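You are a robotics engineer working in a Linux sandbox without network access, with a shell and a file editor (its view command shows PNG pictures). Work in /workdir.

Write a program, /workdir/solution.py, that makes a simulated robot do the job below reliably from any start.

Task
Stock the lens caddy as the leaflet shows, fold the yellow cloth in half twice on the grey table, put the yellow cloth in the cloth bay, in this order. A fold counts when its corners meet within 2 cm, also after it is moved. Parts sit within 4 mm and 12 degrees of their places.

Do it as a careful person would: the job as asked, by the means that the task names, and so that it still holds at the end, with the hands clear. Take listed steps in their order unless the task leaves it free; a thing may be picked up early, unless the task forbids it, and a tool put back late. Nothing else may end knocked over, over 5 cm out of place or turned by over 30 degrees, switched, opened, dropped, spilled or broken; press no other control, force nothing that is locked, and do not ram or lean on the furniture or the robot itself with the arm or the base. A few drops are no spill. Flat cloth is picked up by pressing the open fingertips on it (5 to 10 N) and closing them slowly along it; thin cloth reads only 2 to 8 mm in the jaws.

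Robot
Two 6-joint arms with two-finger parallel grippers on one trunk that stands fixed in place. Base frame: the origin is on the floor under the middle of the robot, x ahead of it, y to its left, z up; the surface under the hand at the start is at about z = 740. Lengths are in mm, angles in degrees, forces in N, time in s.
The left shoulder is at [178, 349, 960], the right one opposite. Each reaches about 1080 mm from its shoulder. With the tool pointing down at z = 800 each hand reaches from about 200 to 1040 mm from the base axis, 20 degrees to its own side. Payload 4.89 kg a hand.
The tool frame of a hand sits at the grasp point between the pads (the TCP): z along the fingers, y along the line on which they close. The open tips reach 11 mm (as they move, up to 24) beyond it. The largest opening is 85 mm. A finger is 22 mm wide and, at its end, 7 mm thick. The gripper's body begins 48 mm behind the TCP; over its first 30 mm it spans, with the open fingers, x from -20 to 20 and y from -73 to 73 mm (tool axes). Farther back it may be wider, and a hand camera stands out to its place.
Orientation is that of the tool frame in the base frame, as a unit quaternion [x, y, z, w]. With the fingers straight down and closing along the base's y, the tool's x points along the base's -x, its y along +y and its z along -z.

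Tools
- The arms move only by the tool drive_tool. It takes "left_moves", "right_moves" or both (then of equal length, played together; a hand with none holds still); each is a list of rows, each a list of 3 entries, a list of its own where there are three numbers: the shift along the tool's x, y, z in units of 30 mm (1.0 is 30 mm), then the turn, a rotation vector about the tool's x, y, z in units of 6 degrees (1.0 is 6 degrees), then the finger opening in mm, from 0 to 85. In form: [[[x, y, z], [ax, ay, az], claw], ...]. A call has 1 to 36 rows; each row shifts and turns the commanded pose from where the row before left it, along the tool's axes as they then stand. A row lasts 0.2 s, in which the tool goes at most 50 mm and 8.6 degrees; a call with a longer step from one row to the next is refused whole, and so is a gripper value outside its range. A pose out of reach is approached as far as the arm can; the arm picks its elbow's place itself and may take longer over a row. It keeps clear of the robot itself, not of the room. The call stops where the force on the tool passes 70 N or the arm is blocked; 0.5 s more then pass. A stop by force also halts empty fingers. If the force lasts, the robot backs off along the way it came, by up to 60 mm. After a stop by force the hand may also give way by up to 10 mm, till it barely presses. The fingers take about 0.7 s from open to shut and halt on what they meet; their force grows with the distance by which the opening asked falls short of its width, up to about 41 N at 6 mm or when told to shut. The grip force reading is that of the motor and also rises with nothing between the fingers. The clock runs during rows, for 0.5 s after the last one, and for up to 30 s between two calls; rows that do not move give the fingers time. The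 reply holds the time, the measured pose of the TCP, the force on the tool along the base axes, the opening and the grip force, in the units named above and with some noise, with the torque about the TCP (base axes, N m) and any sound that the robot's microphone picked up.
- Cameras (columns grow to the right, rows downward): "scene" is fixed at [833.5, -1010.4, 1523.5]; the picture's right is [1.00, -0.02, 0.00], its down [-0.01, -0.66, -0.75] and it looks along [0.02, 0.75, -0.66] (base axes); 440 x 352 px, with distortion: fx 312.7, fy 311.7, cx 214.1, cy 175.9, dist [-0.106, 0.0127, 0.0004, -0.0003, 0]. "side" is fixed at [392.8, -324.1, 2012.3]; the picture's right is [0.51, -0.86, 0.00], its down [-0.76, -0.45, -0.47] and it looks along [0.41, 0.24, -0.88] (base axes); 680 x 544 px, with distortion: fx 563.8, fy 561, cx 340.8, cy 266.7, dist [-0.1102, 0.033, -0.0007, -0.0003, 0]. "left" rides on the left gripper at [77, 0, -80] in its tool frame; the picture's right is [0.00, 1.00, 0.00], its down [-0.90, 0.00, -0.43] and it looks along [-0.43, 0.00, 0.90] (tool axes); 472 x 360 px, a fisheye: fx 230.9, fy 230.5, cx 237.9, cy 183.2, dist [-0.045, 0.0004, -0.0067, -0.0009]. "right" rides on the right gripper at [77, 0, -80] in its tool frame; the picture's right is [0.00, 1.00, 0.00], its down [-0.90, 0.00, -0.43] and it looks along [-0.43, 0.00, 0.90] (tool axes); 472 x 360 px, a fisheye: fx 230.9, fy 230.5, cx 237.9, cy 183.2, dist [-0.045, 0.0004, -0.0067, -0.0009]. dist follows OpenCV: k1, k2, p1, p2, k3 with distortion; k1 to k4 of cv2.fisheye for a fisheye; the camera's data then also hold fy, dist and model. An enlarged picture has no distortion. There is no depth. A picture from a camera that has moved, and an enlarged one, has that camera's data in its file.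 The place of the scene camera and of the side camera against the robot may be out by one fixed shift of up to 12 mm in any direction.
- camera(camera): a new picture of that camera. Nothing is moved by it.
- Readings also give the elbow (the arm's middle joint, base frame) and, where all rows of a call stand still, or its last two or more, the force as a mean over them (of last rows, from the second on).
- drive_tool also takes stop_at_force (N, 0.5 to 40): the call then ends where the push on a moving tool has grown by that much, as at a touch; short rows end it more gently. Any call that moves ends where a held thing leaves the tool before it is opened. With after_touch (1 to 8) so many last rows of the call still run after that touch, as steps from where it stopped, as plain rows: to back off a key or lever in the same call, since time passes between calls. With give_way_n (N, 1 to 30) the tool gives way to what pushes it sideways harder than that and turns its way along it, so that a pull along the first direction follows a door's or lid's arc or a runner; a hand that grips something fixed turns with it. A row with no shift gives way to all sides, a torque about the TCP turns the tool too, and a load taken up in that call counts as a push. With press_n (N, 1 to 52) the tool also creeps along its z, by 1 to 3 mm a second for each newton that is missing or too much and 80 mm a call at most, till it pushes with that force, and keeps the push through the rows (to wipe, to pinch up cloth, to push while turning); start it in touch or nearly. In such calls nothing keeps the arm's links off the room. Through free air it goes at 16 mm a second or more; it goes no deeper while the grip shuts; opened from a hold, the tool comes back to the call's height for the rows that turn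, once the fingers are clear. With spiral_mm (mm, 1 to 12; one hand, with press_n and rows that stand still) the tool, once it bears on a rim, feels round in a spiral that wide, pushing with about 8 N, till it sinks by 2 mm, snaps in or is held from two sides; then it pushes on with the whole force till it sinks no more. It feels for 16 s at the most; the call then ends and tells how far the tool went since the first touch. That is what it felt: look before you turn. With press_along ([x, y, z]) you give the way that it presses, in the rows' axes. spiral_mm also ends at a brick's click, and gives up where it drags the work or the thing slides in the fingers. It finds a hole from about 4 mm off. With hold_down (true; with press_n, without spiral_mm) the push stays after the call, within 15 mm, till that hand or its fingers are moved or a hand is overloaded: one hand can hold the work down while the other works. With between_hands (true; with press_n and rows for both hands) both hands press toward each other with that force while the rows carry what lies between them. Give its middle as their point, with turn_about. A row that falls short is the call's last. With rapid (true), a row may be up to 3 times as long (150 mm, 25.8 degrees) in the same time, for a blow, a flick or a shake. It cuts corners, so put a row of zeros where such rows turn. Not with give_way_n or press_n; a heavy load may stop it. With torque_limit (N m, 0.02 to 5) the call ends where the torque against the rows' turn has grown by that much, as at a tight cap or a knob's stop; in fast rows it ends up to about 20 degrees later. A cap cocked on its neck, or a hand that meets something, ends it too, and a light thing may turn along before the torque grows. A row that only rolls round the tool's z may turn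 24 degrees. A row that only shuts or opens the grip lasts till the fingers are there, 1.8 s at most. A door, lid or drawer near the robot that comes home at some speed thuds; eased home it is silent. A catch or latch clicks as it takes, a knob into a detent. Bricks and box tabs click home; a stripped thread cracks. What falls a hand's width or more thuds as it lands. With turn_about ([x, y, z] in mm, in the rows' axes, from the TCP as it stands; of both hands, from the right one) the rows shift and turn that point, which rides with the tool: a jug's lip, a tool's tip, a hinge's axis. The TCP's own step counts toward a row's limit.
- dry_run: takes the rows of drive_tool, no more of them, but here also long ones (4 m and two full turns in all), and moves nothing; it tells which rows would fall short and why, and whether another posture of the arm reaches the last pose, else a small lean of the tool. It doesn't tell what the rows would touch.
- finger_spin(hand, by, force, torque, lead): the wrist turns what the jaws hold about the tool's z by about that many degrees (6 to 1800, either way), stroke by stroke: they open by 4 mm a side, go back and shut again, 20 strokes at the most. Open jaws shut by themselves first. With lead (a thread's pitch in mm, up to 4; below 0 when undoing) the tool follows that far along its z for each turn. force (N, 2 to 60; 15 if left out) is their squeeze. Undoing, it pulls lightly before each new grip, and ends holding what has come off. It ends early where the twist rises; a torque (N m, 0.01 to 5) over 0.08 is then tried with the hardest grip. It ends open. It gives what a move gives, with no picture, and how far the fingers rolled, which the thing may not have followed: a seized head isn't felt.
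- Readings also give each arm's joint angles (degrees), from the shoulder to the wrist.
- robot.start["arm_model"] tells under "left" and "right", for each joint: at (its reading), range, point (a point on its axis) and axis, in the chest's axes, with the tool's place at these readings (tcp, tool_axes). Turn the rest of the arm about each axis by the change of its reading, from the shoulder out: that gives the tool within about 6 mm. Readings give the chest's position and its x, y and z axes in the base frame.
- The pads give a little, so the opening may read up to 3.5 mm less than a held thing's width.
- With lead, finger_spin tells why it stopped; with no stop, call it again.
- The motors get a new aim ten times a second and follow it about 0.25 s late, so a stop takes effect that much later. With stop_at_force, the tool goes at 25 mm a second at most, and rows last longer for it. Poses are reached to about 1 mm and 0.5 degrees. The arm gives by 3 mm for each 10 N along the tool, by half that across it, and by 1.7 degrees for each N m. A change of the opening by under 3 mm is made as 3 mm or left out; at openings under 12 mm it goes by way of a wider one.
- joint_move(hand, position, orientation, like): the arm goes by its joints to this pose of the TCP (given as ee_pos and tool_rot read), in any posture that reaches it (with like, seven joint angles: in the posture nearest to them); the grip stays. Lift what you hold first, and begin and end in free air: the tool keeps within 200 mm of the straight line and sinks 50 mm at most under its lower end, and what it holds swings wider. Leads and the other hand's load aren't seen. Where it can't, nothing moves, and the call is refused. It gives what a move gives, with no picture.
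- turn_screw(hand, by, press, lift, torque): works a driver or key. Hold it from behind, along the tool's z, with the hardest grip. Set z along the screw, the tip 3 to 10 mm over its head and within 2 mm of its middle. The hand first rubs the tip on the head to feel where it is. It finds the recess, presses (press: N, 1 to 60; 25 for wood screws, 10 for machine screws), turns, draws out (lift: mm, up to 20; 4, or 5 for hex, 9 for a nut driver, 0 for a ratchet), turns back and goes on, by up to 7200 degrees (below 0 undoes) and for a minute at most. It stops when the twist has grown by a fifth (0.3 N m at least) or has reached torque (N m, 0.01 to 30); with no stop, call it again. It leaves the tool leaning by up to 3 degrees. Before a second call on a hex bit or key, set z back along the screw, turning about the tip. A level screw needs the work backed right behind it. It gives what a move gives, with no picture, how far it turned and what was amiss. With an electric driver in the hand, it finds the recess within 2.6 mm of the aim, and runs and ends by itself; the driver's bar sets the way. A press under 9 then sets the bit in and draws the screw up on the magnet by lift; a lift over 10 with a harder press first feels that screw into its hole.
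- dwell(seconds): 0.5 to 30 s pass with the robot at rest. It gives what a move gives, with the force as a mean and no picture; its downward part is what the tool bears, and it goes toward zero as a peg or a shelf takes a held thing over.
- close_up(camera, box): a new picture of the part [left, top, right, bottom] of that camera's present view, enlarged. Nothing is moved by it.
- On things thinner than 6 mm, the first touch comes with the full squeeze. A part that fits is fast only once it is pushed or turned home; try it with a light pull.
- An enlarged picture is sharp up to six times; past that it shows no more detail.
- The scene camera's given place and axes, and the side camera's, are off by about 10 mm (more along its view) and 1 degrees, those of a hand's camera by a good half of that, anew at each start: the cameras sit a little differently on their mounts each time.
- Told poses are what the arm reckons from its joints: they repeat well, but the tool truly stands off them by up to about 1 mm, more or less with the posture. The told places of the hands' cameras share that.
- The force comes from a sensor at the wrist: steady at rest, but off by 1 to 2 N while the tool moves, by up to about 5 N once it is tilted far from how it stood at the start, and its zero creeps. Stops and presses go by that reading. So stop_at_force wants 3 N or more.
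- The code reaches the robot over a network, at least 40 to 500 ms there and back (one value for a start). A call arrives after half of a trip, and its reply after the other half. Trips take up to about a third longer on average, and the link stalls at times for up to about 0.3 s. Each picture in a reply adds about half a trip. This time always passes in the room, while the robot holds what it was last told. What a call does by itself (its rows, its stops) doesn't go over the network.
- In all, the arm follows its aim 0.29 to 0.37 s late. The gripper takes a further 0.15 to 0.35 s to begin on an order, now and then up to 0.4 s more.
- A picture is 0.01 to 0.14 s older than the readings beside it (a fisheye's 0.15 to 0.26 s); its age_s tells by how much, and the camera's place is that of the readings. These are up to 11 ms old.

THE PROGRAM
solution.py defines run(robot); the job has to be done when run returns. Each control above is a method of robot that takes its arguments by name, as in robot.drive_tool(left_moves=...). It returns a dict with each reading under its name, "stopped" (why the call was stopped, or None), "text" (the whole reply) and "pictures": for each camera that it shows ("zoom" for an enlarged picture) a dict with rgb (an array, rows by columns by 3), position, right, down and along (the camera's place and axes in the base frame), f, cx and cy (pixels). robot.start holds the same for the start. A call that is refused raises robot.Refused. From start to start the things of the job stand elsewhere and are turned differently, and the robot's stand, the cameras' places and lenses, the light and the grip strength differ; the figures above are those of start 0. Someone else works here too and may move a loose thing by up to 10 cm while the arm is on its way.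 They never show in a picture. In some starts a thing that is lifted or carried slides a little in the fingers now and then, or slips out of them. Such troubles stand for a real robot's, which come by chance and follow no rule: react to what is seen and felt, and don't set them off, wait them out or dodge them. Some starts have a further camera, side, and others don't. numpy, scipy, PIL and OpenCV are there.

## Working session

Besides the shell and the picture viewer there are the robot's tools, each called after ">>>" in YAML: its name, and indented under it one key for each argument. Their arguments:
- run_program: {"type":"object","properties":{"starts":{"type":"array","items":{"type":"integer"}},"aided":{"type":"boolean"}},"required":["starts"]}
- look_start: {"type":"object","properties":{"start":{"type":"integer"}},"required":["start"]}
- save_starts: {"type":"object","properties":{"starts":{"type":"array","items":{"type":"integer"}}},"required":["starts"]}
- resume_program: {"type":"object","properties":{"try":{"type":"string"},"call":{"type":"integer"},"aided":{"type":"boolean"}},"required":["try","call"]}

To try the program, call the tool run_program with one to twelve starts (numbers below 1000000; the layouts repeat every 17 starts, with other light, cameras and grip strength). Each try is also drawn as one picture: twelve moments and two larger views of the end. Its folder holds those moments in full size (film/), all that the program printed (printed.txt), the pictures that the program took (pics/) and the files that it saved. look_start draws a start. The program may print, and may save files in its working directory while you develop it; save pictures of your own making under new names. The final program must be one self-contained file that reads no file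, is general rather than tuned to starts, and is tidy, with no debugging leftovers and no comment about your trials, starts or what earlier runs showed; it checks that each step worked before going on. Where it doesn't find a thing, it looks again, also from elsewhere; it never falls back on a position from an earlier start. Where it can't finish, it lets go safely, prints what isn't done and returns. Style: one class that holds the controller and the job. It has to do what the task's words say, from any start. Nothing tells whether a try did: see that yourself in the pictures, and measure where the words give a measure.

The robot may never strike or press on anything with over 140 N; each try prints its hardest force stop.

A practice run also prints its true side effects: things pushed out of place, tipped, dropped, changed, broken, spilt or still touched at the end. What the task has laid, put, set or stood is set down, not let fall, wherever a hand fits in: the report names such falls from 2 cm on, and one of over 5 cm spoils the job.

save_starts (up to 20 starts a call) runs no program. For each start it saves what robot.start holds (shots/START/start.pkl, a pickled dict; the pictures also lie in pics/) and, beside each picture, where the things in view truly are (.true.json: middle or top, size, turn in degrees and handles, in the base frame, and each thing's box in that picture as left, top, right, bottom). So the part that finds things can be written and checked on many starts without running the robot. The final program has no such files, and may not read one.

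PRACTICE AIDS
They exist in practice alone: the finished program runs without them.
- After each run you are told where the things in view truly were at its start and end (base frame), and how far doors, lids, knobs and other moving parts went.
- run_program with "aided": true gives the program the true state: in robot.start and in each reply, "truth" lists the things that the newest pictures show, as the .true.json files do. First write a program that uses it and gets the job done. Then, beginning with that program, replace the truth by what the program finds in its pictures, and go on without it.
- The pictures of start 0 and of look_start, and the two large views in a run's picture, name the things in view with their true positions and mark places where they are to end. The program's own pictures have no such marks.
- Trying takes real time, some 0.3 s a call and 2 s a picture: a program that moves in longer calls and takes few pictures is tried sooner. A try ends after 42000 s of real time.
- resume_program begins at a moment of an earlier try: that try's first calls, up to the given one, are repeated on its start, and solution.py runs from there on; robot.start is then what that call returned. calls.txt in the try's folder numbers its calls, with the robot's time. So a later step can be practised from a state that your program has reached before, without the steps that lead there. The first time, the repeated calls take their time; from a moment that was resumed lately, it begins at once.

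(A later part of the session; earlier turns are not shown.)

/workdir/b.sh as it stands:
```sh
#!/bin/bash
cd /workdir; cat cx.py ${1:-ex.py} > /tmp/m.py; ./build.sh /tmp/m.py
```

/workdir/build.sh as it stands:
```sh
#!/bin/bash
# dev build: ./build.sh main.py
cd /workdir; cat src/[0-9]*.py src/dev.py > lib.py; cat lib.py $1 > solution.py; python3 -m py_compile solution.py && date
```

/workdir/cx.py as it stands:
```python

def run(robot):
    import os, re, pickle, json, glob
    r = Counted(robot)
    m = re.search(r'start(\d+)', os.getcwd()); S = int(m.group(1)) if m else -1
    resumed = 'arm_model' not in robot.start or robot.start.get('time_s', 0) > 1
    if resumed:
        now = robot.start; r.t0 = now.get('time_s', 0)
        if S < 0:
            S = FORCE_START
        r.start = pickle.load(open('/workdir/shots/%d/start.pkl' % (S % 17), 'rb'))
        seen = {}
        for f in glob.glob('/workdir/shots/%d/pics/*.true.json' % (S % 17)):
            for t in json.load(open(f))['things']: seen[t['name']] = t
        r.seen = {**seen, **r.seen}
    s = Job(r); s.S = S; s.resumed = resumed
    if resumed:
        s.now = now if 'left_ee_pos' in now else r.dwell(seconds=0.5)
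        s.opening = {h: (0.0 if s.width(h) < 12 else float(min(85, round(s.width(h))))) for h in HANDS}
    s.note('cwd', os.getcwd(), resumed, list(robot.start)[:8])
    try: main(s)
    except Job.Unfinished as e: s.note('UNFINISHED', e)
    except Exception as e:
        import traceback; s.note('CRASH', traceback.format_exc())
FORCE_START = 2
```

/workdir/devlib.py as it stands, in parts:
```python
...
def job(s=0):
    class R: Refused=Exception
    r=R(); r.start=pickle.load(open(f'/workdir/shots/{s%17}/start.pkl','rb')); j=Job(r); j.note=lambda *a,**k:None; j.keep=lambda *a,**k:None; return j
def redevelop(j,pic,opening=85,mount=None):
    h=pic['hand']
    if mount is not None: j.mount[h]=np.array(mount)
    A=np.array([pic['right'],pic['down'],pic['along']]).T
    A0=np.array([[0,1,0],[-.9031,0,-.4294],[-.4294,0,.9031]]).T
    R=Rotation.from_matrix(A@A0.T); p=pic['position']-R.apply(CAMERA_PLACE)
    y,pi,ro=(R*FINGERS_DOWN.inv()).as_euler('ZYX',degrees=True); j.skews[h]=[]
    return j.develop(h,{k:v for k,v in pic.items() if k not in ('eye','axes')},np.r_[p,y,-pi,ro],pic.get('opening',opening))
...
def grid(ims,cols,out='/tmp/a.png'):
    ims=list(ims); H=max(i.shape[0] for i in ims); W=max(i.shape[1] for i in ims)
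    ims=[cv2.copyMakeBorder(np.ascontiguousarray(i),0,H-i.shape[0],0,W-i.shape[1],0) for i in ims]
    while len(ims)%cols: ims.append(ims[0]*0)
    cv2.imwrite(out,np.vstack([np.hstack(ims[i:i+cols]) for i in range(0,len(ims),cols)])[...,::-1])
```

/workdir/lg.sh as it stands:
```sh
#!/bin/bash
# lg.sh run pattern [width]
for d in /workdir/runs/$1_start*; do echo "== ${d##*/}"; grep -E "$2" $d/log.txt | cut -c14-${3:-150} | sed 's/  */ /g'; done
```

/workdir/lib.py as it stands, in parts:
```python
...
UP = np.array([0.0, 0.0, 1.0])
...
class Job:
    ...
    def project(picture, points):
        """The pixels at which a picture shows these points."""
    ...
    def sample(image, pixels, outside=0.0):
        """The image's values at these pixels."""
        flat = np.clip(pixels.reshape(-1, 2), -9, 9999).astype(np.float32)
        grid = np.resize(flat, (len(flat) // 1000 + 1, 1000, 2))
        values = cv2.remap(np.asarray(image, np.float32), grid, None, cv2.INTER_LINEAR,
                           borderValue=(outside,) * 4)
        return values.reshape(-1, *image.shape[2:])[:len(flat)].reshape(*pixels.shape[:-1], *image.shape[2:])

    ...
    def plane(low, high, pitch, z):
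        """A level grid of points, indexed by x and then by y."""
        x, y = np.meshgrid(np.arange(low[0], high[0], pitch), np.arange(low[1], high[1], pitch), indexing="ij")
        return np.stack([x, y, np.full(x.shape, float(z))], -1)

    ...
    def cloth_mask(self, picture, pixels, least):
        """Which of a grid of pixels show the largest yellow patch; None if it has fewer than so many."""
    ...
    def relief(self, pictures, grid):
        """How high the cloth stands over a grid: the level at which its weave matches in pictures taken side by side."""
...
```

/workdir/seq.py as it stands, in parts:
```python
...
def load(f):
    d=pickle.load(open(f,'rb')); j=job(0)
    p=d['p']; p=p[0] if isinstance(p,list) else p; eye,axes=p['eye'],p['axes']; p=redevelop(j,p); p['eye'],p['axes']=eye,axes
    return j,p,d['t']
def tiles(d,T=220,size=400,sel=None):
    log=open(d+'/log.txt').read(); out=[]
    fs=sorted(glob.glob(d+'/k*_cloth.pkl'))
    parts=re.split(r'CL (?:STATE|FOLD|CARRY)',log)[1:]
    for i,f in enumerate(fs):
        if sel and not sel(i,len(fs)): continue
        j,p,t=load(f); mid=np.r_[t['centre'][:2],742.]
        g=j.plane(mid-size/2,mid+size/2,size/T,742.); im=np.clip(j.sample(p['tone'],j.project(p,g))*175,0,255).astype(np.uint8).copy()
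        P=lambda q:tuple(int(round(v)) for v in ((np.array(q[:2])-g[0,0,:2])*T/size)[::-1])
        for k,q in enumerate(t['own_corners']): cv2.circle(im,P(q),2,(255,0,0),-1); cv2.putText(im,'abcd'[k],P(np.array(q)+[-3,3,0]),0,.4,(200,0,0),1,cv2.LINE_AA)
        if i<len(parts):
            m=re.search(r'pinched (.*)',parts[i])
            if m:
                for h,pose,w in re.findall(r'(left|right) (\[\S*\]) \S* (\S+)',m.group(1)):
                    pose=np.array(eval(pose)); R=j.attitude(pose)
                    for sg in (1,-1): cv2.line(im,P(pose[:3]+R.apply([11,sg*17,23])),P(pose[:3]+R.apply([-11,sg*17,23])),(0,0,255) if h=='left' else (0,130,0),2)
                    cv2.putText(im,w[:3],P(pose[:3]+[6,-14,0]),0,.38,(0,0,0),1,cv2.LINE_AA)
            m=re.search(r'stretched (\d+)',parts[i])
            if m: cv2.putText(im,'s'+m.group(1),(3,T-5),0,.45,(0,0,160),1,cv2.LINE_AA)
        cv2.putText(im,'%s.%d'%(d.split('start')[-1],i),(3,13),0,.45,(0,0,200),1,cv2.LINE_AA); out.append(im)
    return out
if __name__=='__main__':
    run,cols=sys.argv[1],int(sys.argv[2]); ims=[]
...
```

```bash
cd /workdir && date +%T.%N; sleep 4; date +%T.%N; ./lg.sh 040 'FLAW|PAIRS' 70 | tr '\n' ';' | sed 's/==/\n==/g' | sed 's/c[0-9]* //g' | cut -c1-400; cat devlib.py
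```

```text
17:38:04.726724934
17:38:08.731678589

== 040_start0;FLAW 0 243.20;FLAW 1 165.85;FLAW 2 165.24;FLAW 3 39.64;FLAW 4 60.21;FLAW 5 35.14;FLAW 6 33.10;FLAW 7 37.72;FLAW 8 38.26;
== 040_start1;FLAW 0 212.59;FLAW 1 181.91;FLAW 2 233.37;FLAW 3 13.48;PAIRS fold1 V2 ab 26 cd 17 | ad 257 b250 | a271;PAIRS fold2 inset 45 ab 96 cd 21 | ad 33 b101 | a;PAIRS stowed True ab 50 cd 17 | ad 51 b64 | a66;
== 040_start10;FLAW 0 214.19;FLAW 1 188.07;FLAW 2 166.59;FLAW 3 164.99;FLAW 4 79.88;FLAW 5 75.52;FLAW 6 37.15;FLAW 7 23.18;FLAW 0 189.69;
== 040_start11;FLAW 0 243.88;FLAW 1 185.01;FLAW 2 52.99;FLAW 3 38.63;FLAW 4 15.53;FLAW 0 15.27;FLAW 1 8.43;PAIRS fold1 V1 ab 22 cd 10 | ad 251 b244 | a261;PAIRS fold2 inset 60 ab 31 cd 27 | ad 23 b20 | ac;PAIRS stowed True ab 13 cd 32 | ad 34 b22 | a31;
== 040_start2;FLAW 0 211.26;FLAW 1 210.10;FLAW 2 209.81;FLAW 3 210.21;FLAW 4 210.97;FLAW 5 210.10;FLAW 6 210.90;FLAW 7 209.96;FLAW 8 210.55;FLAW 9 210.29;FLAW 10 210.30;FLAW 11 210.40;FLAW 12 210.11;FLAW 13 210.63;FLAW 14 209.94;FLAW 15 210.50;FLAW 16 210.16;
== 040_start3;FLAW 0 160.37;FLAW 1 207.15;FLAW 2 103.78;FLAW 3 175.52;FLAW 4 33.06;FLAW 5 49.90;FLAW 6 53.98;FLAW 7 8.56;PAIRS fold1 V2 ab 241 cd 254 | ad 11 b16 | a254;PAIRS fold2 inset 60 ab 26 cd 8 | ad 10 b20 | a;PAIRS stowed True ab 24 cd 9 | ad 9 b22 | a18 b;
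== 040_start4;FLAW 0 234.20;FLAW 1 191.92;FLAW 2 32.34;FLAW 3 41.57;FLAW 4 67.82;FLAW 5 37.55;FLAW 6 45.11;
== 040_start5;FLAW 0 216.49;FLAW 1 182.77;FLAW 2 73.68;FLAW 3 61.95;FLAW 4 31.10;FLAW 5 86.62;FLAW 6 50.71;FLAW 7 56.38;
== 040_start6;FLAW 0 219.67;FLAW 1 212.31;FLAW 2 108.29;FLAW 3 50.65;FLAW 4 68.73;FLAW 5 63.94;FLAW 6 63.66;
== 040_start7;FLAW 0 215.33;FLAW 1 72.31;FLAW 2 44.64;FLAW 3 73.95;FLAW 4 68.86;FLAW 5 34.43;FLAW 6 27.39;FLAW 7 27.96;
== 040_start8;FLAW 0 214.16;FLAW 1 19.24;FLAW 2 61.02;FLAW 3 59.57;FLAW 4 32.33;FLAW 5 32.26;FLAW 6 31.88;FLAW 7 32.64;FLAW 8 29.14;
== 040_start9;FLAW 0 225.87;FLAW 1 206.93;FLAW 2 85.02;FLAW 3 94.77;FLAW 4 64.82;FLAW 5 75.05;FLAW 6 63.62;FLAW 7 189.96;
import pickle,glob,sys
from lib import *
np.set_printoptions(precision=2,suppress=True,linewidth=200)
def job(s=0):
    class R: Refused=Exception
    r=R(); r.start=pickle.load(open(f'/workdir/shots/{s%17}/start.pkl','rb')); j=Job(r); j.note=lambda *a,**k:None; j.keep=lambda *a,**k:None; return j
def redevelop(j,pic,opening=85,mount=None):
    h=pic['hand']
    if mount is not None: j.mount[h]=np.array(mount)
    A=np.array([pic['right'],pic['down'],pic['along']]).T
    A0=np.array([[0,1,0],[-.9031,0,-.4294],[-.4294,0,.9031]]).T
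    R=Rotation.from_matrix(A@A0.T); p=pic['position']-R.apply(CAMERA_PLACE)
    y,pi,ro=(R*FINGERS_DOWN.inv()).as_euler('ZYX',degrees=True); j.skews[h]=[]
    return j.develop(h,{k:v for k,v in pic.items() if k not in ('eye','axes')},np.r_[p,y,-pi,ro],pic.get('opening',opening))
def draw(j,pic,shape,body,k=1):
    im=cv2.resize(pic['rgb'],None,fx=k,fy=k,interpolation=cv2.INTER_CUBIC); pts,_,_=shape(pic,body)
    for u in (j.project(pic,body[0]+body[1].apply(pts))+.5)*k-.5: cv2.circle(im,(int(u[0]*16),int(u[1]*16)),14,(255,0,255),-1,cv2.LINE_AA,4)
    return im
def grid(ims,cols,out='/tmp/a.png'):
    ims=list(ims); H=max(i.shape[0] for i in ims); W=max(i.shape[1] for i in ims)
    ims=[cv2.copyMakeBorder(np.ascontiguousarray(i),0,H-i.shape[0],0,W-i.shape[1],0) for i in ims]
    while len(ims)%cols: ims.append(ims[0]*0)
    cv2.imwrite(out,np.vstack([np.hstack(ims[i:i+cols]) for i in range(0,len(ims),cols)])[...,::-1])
```

```bash
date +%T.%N; sleep 4; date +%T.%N
```

```text
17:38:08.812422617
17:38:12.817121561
```

```bash
cd /workdir && ./b.sh e13.py >/dev/null 2>&1; cat > t24.py <<'E'
from devlib import *
def ld(f):
    d=pickle.load(open(f,'rb')); j=job(0); ps=[]
    for p in d['p']:
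        eye,axes=p['eye'],p['axes']; p=redevelop(j,p); p['eye'],p['axes']=eye,axes; ps.append(p)
    return j,ps,d
def show(f,T=500,size=340):
    j,ps,d=ld(f); t=d['t']; q=np.array(t['own_corners'],float); mid=np.r_[t['centre'][:2],742.]
    g=j.plane(mid-size/2,mid+size/2,1.0,742.)
    H=j.relief(ps,g); g2=g+H[...,None]*UP
    im=np.mean([j.sample(p['tone'],j.project(p,g2)) for p in ps],0)
    m=j.cloth_mask(ps[0],j.project(ps[0],g),500)
    sh=im[...,:2].mean(-1); sh=ndimage.gaussian_filter(sh,.8); lo,hi=np.percentile(sh[m],[1,99.5]); a=np.clip((sh-lo)/(hi-lo),0,1)*255
    a=np.repeat(a[...,None],3,-1).astype(np.uint8); a[~m]=(60,60,120)
    b=cv2.applyColorMap(np.clip((H+2)/16*255,0,255).astype(np.uint8),cv2.COLORMAP_TURBO)[...,::-1].copy(); b[~m]=128
    out=[]
    for im in (a,b):
        im=cv2.resize(im,(T,T),interpolation=cv2.INTER_CUBIC)
        for k,c in enumerate(q):
            u=tuple(int(v) for v in ((c[:2]-g[0,0,:2])*T/size)[::-1]); cv2.circle(im,u,3,(255,0,0),-1); cv2.putText(im,'abcd'[k]+str(int(c[2]-740)),(u[0]+3,u[1]-3),0,.5,(255,0,0),1,cv2.LINE_AA)
        out.append(im)
    return out
if __name__=='__main__':
    ims=[]
    for a in sys.argv[3:]:
        r,i=a.split(':'); ims+=show(sorted(glob.glob(f'runs/{r}/k*_cloth.pkl'))[int(i)],int(sys.argv[2]))
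    grid(ims,int(sys.argv[1]))
E
python3 t24.py 4 480 040_start8:1 040_start3:7 040_start11:6 040_start8:6
```

```text
(no output)
```

View /tmp/a.png

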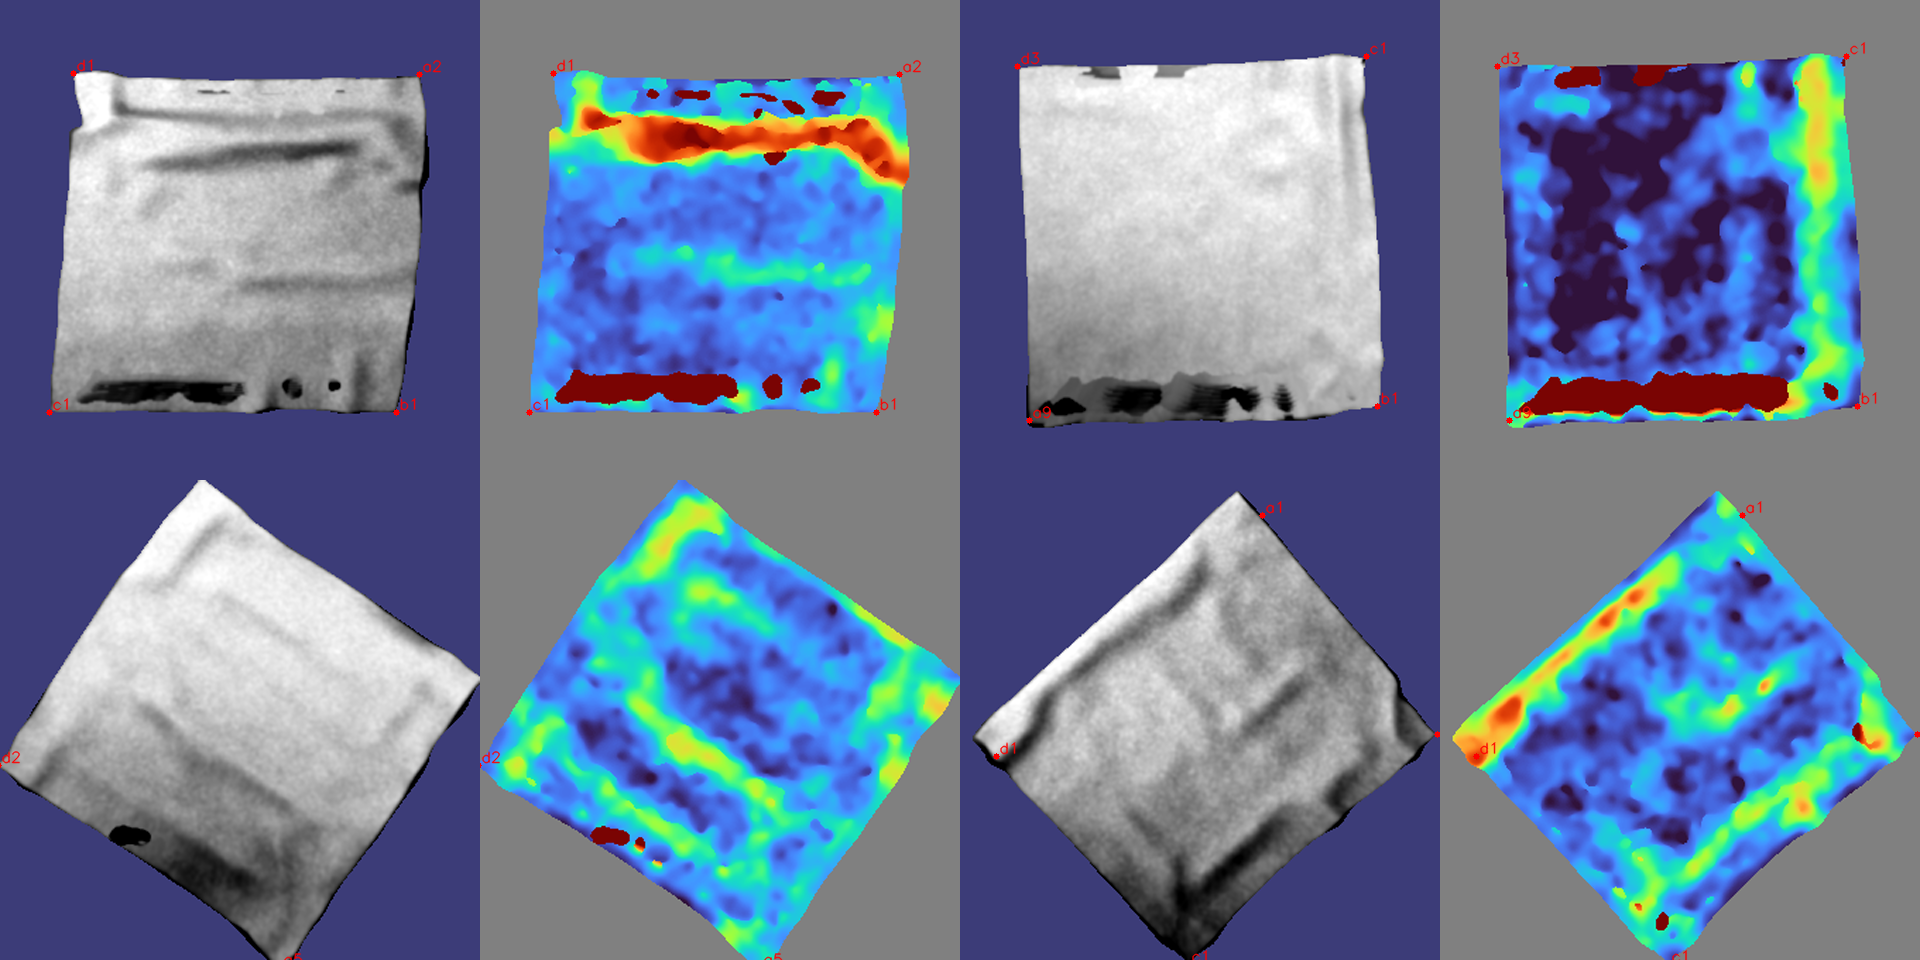

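```bash
cd /workdir && grep -n -E 'stop|SHORT|LOWER|NO STANCE' runs/040_start*/log.txt | cut -c6-230 | grep -v 'push on' | head -50; echo; sed -n '/ c8[0-9] /,/ c11[0-9] /p' runs/040_start7/log.txt | cut -c1-220 | head -30; sed -n 92,104p runs/040_start7/calls.txt | cut -c1-260
```

```text
040_start0/log.txt:1:    0    0.0 c0  cwd /workdir/runs/040_start0 False ['stopped', 'text', 'time_s', 'left_ee_pos', 'left_tool_rot', 'left_force', 'left_moment', 'left_gripper_width']
040_start0/log.txt:15:  506  120.8 c53  stop stopped in row 17 (left hand): the force on the tool changed by as much as was asked; the commanded pose now l
040_start0/log.txt:22:  731  134.9 c58  stop stopped in row 3 (right hand): the force on the tool changed by as much as was asked; the commanded pose now l
040_start0/log.txt:30:  927  177.0 c81  SHORT 103.19 [680.4,-107.0,841.2,93.9,-15.9,-0.0] [714.7,-105.1,810.4,94.2,-16.0,0.0] [908.9,-30.8,895.1,-76.7,-22.5,2.4] [916.4,-88.3,809.7,79.2,8.0,0.0] time_s: 177.0
040_start0/log.txt:46: 1180  223.2 c104  stop stopped in row 5 (left hand): the force on the tool changed by as much as was asked; the commanded pose now li
040_start0/log.txt:65: 1483  284.3 c132  stop stopped in row 5 (left hand): the force on the tool changed by as much as was asked; the commanded pose now li
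040_start0/log.txt:72: 1631  297.5 c137  stop stopped in row 3 (left hand): the force on the tool changed by as much as was asked; the commanded pose now li
040_start0/log.txt:85: 1893  347.7 c160  stop stopped in row 7 (right hand): the force on the tool changed by as much as was asked; the commanded pose now l
040_start0/log.txt:104: 2269  415.2 c188  stop stopped in row 6 (left hand): the force on the tool changed by as much as was asked; the commanded pose now li
040_start0/log.txt:122: 2618  481.2 c216  stop stopped in row 6 (left hand): the force on the tool changed by as much as was asked; the commanded pose now li
040_start0/log.txt:129: 2773  495.2 c221  stop stopped in row 3 (left hand): the force on the tool changed by as much as was asked; the commanded pose now li
040_start0/log.txt:132: 2849  509.9 c227  stop stopped in row 19 (left hand): the arm was blocked (arm near the other arm); the commanded pose is now the mea
040_start0/log.txt:138: 2889  524.8 c236  stop stopped in row 6 (left hand): the force on the tool passed its limit at 70 N (the readings are from after the 
040_start0/log.txt:139: 2898  528.1 c238  SHORT 181.40 [805.9,-183.3,941.3,-104.0,27.4,3.4] [857.6,-69.6,809.7,-178.7,-8.0,0.0] [845.2,-266.5,828.8,-145.8,-10.1,1.3] [860.4,-240.6,809.7,-148.7,-8.0,0.0] time_s: 528.1
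040_start0/log.txt:155: 3135  574.3 c257  stop stopped in row 6 (left hand): the force on the tool changed by as much as was asked; the commanded pose now li
040_start1/log.txt:1:    0    0.0 c0  cwd /workdir/runs/040_start1 False ['stopped', 'text', 'time_s', 'left_ee_pos', 'left_tool_rot', 'left_force', 'left_moment', 'left_gripper_width']
040_start1/log.txt:13:  486  114.9 c53  stop stopped in row 17 (left hand): the force on the tool changed by as much as was asked; the commanded pose now l
040_start1/log.txt:31: 1009  178.0 c81  stop stopped in row 12 (right hand): the force on the tool changed by as much as was asked; the commanded pose now 
040_start1/log.txt:50: 1389  236.6 c109  stop stopped in row 8 (left hand): the force on the tool changed by as much as was asked; the commanded pose now li
040_start10/log.txt:1:    0    0.0 c0  cwd /workdir/runs/040_start10 False ['stopped', 'text', 'time_s', 'left_ee_pos', 'left_tool_rot', 'left_force', 'left_moment', 'left_gripper_width']
040_start10/log.txt:14:  454  112.4 c53  stop stopped in row 18 (left hand): the force on the tool changed by as much as was asked; the commanded pose now l
040_start10/log.txt:20:  528  117.7 c56  stop stopped in row 12 (right hand): the held thing left the tool; the commanded pose is now the measured one
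040_start10/log.txt:22:  528  117.7 c56  LOWERING [875.7,-147.4,1004.6] [667.0,-200.0,740.0]
040_start10/log.txt:23:  650  125.0 c59  stop stopped in row 3 (left hand): the force on the tool changed by as much as was asked; the commanded pose now li
040_start10/log.txt:58: 1768  276.3 c127  stop stopped in row 11 (right hand): the force on the tool changed by as much as was asked; the commanded pose now 
040_start10/log.txt:65: 1941  289.6 c132  stop stopped in row 3 (left hand): the force on the tool changed by as much as was asked; the commanded pose now li
040_start10/log.txt:90: 2414  386.9 c177  stop stopped in row 11 (right hand): the force on the tool changed by as much as was asked; the commanded pose now 
040_start10/log.txt:97: 2549  399.9 c182  stop stopped in row 2 (left hand): the force on the tool changed by as much as was asked; the commanded pose now li
040_start10/log.txt:110: 2810  447.7 c207  stop stopped in row 6 (left hand): the force on the tool changed by as much as was asked; the commanded pose now li
040_start10/log.txt:137: 3300  512.2 c239  LOWERING [757.1,-103.7,843.4] [667.0,-200.0,740.0]
040_start10/log.txt:150: 3695  564.2 c265  stop stopped in row 9 (left hand): the force on the tool changed by as much as was asked; the commanded pose now li
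040_start11/log.txt:1:    0    0.0 c0  cwd /workdir/runs/040_start11 False ['stopped', 'text', 'time_s', 'left_ee_pos', 'left_tool_rot', 'left_force', 'left_moment', 'left_gripper_width']
040_start11/log.txt:13:  316  109.2 c49  stop stopped in row 4 (right hand): the force on the tool changed by as much as was asked; the commanded pose now l
040_start11/log.txt:16:  520  121.1 c53  stop stopped in row 14 (left hand): the force on the tool changed by as much as was asked; the commanded pose now l
040_start11/log.txt:34: 1103  186.0 c81  stop stopped in row 5 (left hand): the force on the tool changed by as much as was asked; the commanded pose now li
040_start11/log.txt:41: 1251  199.3 c86  stop stopped in row 3 (left hand): the force on the tool changed by as much as was asked; the commanded pose now li
040_start11/log.txt:53: 1438  251.1 c109  stop stopped in row 6 (right hand): the force on the tool changed by as much as was asked; the commanded pose now l
040_start11/log.txt:71: 1822  318.9 c137  stop stopped in row 5 (right hand): the force on the tool changed by as much as was asked; the commanded pose now l
040_start11/log.txt:78: 1986  332.7 c142  stop stopped in row 3 (right hand): the force on the tool changed by as much as was asked; the commanded pose now l
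040_start11/log.txt:99: 2282  411.9 c178  stop stopped in row 6 (left hand): the force on the tool changed by as much as was asked; the commanded pose now li
040_start11/log.txt:106: 2396  425.0 c183  stop stopped in row 2 (left hand): the force on the tool changed by as much as was asked; the commanded pose now li
040_start11/log.txt:131: 2808  492.5 c215  stop stopped in row 2 (right hand): the force on the tool changed by as much as was asked; the commanded pose now l
040_start2/log.txt:1:    0    0.0 c0  cwd /workdir/runs/040_start2 False ['stopped', 'text', 'time_s', 'left_ee_pos', 'left_tool_rot', 'left_force', 'left_moment', 'left_gripper_width']
040_start3/log.txt:1:    0    0.0 c0  cwd /workdir/runs/040_start3 False ['stopped', 'text', 'time_s', 'left_ee_pos', 'left_tool_rot', 'left_force', 'left_moment', 'left_gripper_width']
040_start3/log.txt:25:  757  150.8 c75  stop stopped in row 9 (right hand): the force on the tool changed by as much as was asked; the commanded pose now l
040_start3/log.txt:32:  929  162.8 c80  stop stopped in row 3 (left hand): the force on the tool changed by as much as was asked; the commanded pose now li
040_start3/log.txt:45: 1263  214.3 c103  stop stopped in row 14 (left hand): the force on the tool changed by as much as was asked; the commanded pose now l
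040_start3/log.txt:63: 1582  270.6 c131  stop stopped in row 5 (right hand): the force on the tool changed by as much as was asked; the commanded pose now l
040_start3/log.txt:81: 1982  330.6 c159  stop stopped in row 8 (left hand): the force on the tool changed by as much as was asked; the commanded pose now li
040_start3/log.txt:99: 2324  389.1 c187  stop stopped in row 8 (right hand): the force on the tool changed by as much as was asked; the commanded pose now l

 1156  196.8 c81  stop stopped in row 7 (left hand): the force on the tool changed by as much as was asked; the commanded pose now li
 1156  196.8 c81  stretched 193.79 [0.1, -2.6, -0.2] [0.2, 3.1, 1.1] 1.50 2.10
 1170  198.4 c82  CL hang [[712, -389, 827], [651, -178, 837], [661, -177, 1024], [656, -380, 1031]] 1052.00 0.16 sides [212.0,220.0,187.0,203.0] diag [294.0,280.0]
 1170  198.4 c82  widths 1.50 2.10
 1173  198.4 c83 n004 hang_scene
 1174  198.4 c83  lay plan 61.32 (array([ 551., -454.,  754.]), np.float64(-89.99999999999997), np.float64(186.84841795637342))
 1251  209.6 c85  laid True 2.10 2.10
 1268  211.6 c86  stop stopped in row 3 (right hand): the force on the tool changed by as much as was asked; the commanded pose now l
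 1268  211.6 c86  CL touch [[634, -247, 759], [494, -247, 741], [445, -458, 741], [660, -457, 740]] 760.00 0.78 sides [212.0,141.0,217.0,215.0] diag [284.0,268.0]
 1303  217.7 c88  CL opened [[628, -248, 761], [491, -248, 741], [406, -456, 741], [660, -483, 742]] 761.00 0.83 sides [238.0,138.0,225.0,255.0] diag [305.0,289.0]
 1332  231.0 c98  CL STATE s2 [[628, -248, 761], [491, -248, 741], [406, -456, 741], [660, -483, 742]] 761.00 0.83 sides [238.0,138.0,225.0,255.0] diag [305.0,289.0]
 1332  231.0 c98  flaw [216.0,205.0,236.0,250.0] [308.0,331.0] [6.0,24.0,17.0,11.0] 0.88 [-2.5,-0.1,12.2,49.5]
 1332  231.0 c98  FLAW 2 44.64
 1332  231.0 c98  corners ([409.0, -453.0], 86, 0.8, 1.0) ([659.0, -482.0], 87, 0.6, 1.0) ([668.0, -246.0], 76, 0.5, 0.0) ([508.0, -216.0], 133, 0.0, 0.0) ([458.0, -247.0], 135, 0.0, 0.1)
 1332  231.0 c98  hold 0.79 28.50 [409.0,-453.0] [458.0,-247.0]
 1332  231.0 c98  hold 0.77 54.25 [409.0,-453.0] [660.0,-479.0]
 1332  231.0 c98  hold 0.75 29.02 [409.0,-453.0] [471.0,-239.0]
 1343  237.5 c99  stop stopped in row 18 (left hand): the force on the tool passed its limit at 80 N (the readings are from after the
 1362  248.2 c103  unshifted left 0 768
 1364  248.2 c104  unshifted right 0 727
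 1394  255.4 c107  pinched left [464.2,-270.6,764.4,-28.4,-0.1,0.3] [-6.2,-13.8,-0.0] 0.00 right [430.6,-417.2,765.9,-13.6,0.2,0.0] [3.7,15.7,1.5] 2.10
 1405  256.7 c108  laid False 0.00 2.10
 1417  258.3 c109  CL touch [[622, -248, 759], [485, -270, 741], [412, -425, 741], [656, -487, 742]] 759.00 0.77 sides [242.0,140.0,171.0,252.0] diag [275.0,276.0]
 1467  264.3 c111  CL opened [[632, -246, 762], [499, -246, 741], [403, -451, 741], [657, -485, 742]] 762.00 0.84 sides [241.0,135.0,226.0,256.0] diag [308.0,287.0]
92 226.5 s drive_tool
93 226.8 s camera
94 227.3 s close_up
95 228.6 s drive_tool
96 228.9 s close_up
97 231.0 s drive_tool
98 231.3 s close_up
99 237.5 s drive_tool
100 238.9 s drive_tool
101 245.1 s drive_tool
102 248.2 s drive_tool
103 248.5 s camera
104 248.9 s camera
```

```bash
cd /workdir && grep -E 'CL (STATE s3|taken|hang|placed|opened|STATE f|STATE bay)|halve|pinched' runs/040_start1/log.txt | tail -22 | cut -c14-250 | sed 's/  */ /g'; echo; grep -E 'CL |halve|pinched' runs/040_start3/log.txt | sed -n '/STATE s7/,$p' | cut -c14-250| sed 's/  */ /g'; echo;  grep -E 'CL |lay plan|pinched|stretched' runs/040_start8/log.txt | head -10 | cut -c14-250| sed 's/  */ /g'
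```

```text
c110 CL hang [[646, 52, 1030], [701, 45, 843], [673, -190, 846], [647, -134, 1028]] 1053.00 0.19 sides [186.0,195.0,237.0,192.0] diag [305.0,263.0]
c116 CL opened [[505, 3, 743], [748, -22, 747], [739, -264, 754], [500, -249, 741]] 754.00 0.91 sides [252.0,244.0,242.0,240.0] diag [355.0,336.0]
c126 CL STATE s3 [[505, 3, 743], [748, -22, 747], [739, -264, 754], [500, -249, 741]] 754.00 0.91 sides [252.0,244.0,242.0,240.0] diag [355.0,336.0]
c127 halve [0.0] [628.1,-33.0,763.5,-91.5,0.0,0.0] [622.9,-234.6,763.5,88.5,0.0,0.0] [-1.0,0.0,0.0]
c135 pinched left [627.9,-33.8,765.1,-91.6,0.2,0.5] [-0.2,-0.8,1.6] 2.20 right [623.9,-234.1,765.1,88.1,-0.2,-0.4] [1.0,0.5,1.6] 2.20
c136 CL taken [[521, 3, 743], [737, -22, 746], [721, -273, 750], [512, -250, 741]] 764.00 0.83 sides [253.0,217.0,252.0,210.0] diag [341.0,320.0]
c137 CL hang [[719, -2, 757], [754, -25, 759], [729, -270, 763], [716, -252, 750]] 877.00 0.14 sides [250.0,42.0,246.0,26.0] diag [268.0,230.0]
c139 CL placed [[673, 2, 741], [684, -18, 752], [669, -270, 750], [675, -256, 742]] 765.00 0.46 sides [258.0,25.0,252.0,17.0] diag [272.0,238.0]
c140 CL opened [[674, 2, 741], [685, -19, 753], [670, -269, 751], [676, -255, 742]] 764.00 0.48 sides [257.0,27.0,250.0,18.0] diag [271.0,236.0]
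c150 CL STATE f1 [[674, 2, 741], [685, -19, 753], [670, -269, 751], [676, -255, 742]] 764.00 0.48 sides [257.0,27.0,250.0,18.0] diag [271.0,236.0]
c151 halve [12.0, 0.0] [632.1,-139.0,760.1,-182.2,0.0,0.0] [0.0,1.0,0.0]
c158 pinched left [633.5,-139.3,765.6,-182.3,-0.3,-0.1] [1.4,-0.3,5.5] 2.50
c159 CL taken [[679, -27, 741], [687, -48, 752], [678, -241, 759], [687, -223, 742]] 779.00 0.39 sides [196.0,25.0,193.0,26.0] diag [215.0,175.0]
c160 CL hang [[660, -234, 741], [663, -210, 765], [696, -268, 794], [681, -262, 771]] 883.00 0.11 sides [46.0,34.0,73.0,28.0] diag [73.0,55.0]
c162 CL placed [[670, -200, 744], [624, -116, 740], [711, -162, 748], [695, -177, 741]] 777.00 0.23 sides [34.0,96.0,99.0,23.0] diag [56.0,94.0]
c163 CL opened [[670, -201, 744], [624, -116, 741], [711, -167, 748], [695, -178, 741]] 773.00 0.25 sides [34.0,97.0,101.0,21.0] diag [53.0,94.0]
c173 CL STATE f2 [[670, -201, 744], [624, -116, 741], [711, -167, 748], [695, -179, 741]] 770.00 0.26 sides [33.0,97.0,101.0,21.0] diag [53.0,95.0]
c181 pinched left [635.9,-109.4,766.6,0.8,0.8,-0.2] [1.4,-27.6,5.5] 2.90
c182 CL taken [[685, -201, 744], [627, -126, 740], [718, -161, 752], [707, -172, 741]] 779.00 0.22 sides [37.0,95.0,98.0,19.0] diag [52.0,92.0]
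c183 CL hang [[671, -163, 837], [660, -128, 856], [696, -189, 889], [698, -167, 883]] 976.00 0.12 sides [53.0,41.0,78.0,23.0] diag [63.0,61.0]
c187 CL opened [[830, 19, 748], [825, 69, 745], [887, 53, 754], [873, 47, 745]] 775.00 0.24 sides [51.0,50.0,65.0,18.0] diag [67.0,53.0]
c196 CL STATE bay [[830, 19, 748], [825, 69, 745], [887, 53, 754], [873, 47, 745]] 775.00 0.25 sides [51.0,50.0,65.0,18.0] diag [67.0,53.0]

c232 CL STATE s7 [[818, -274, 749], [808, -27, 741], [560, -35, 741], [567, -282, 743]] 751.00 0.96 sides [251.0,247.0,248.0,247.0] diag [352.0,351.0]
c233 halve [0.0] [684.7,-55.4,763.5,-87.5,0.0,0.0] [693.4,-255.1,763.5,92.5,0.0,0.0] [-1.0,-0.0,0.0]
c241 pinched left [685.3,-55.5,765.7,-87.7,0.0,0.5] [0.6,-0.1,2.2] 1.60 right [694.2,-255.6,765.3,92.4,-0.2,-0.2] [0.8,-0.5,1.8] 1.60
c242 CL taken [[802, -275, 749], [795, -30, 741], [574, -33, 741], [583, -283, 743]] 765.00 0.85 sides [219.0,245.0,221.0,250.0] diag [333.0,330.0]
c243 CL hang [[803, -274, 754], [775, -38, 754], [772, -23, 751], [792, -273, 752]] 878.00 0.10 sides [11.0,238.0,16.0,251.0] diag [253.0,236.0]
c245 CL placed [[752, -276, 750], [743, -35, 741], [733, -22, 745], [745, -276, 741]] 765.00 0.46 sides [11.0,241.0,17.0,254.0] diag [255.0,241.0]
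c246 CL opened [[752, -276, 750], [743, -35, 741], [733, -22, 745], [745, -276, 741]] 754.00 0.48 sides [11.0,241.0,17.0,254.0] diag [255.0,241.0]
c256 CL STATE f1 [[752, -276, 750], [743, -35, 741], [733, -22, 745], [745, -276, 741]] 754.00 0.48 sides [11.0,241.0,17.0,254.0] diag [255.0,241.0]
c257 halve [12.0, 0.0] [683.8,-154.7,760.1,-175.5,0.0,0.0] [-0.1,1.0,0.0]
c264 pinched left [685.3,-155.3,766.0,-175.8,0.1,0.3] [1.5,-0.6,5.9] 3.60
c265 CL taken [[753, -250, 749], [745, -63, 741], [736, -50, 745], [747, -251, 741]] 784.00 0.39 sides [10.0,187.0,16.0,201.0] diag [201.0,188.0]
c266 CL hang [[769, -270, 769], [761, -241, 771], [760, -242, 760], [761, -251, 763]] 889.00 0.09 sides [21.0,30.0,11.0,10.0] diag [31.0,13.0]
c268 CL placed [[751, -202, 757], [746, -180, 744], [739, -198, 749], [747, -201, 748]] 779.00 0.22 sides [10.0,26.0,20.0,9.0] diag [15.0,21.0]
c269 CL opened [[751, -204, 757], [746, -180, 744], [739, -199, 748], [747, -202, 747]] 774.00 0.25 sides [11.0,28.0,21.0,9.0] diag [16.0,22.0]
c279 CL STATE f2 [[751, -203, 757], [746, -180, 744], [739, -199, 748], [747, -202, 747]] 766.00 0.27 sides [11.0,27.0,21.0,9.0] diag [16.0,22.0]
c287 pinched left [688.1,-119.3,766.9,5.8,0.2,0.3] [3.9,-27.2,5.8] 7.60
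c288 CL taken [[753, -201, 754], [751, -180, 744], [744, -202, 741], [749, -201, 742]] 789.00 0.20 sides [13.0,23.0,23.0,5.0] diag [16.0,21.0]
c289 CL hang [[740, -174, 852], [731, -151, 863], [731, -154, 848], [732, -159, 849]] 979.00 0.08 sides [17.0,27.0,15.0,5.0] diag [22.0,16.0]
c293 CL opened [[882, 80, 747], [871, 102, 746], [864, 81, 745], [873, 80, 745]] 789.00 0.23 sides [9.0,25.0,22.0,9.0] diag [18.0,22.0]
c302 CL STATE bay [[882, 80, 747], [871, 102, 746], [864, 81, 745], [873, 80, 745]] 785.00 0.24 sides [9.0,25.0,22.0,9.0] diag [18.0,22.0]

c42 CL STATE s0 [[613, -10, 742], [615, -103, 741], [648, -240, 741], [520, -163, 741]] 791.00 0.25 sides [179.0,93.0,141.0,149.0] diag [233.0,112.0]
c50 pinched left [602.8,-39.9,765.4,-46.2,0.2,0.3] [-10.5,-11.7,1.0] 2.00 right [549.7,-157.0,765.1,-31.3,0.2,0.4] [8.2,13.0,0.7] 2.00
c51 CL taken [[597, -26, 742], [612, -104, 741], [648, -240, 741], [527, -160, 741]] 789.00 0.23 sides [151.0,79.0,141.0,145.0] diag [220.0,102.0]
c53 stretched 180.52 [0.5, -2.8, -0.1] [0.7, 3.9, -1.1] 2.00 2.00
c54 CL hang [[578, -28, 1031], [615, -13, 847], [597, -249, 833], [572, -222, 1019]] 1058.00 0.13 sides [194.0,188.0,237.0,190.0] diag [297.0,274.0]
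c55 lay plan 25.52 (array([517., -40., 754.]), np.float64(179.99999999999997), np.float64(173.64905453251393))
c58 CL touch [[506, 60, 740], [734, 75, 741], [738, -172, 741], [510, -149, 741]] 764.00 0.83 sides [209.0,228.0,247.0,229.0] diag [328.0,317.0]
c60 CL opened [[514, 92, 741], [738, 73, 741], [738, -173, 741], [500, -155, 741]] 761.00 0.87 sides [247.0,225.0,246.0,239.0] diag [347.0,330.0]
c70 CL STATE s1 [[499, 89, 742], [738, 73, 741], [738, -173, 741], [498, -156, 741]] 755.00 0.90 sides [245.0,240.0,246.0,241.0] diag [355.0,332.0]
c78 pinched left [728.7,37.1,765.4,-165.2,-0.1,0.0] [4.8,-14.0,1.0] 2.00 right [727.8,-131.6,764.7,165.3,-0.2,-0.0] [4.4,15.4,0.3] 2.70
```

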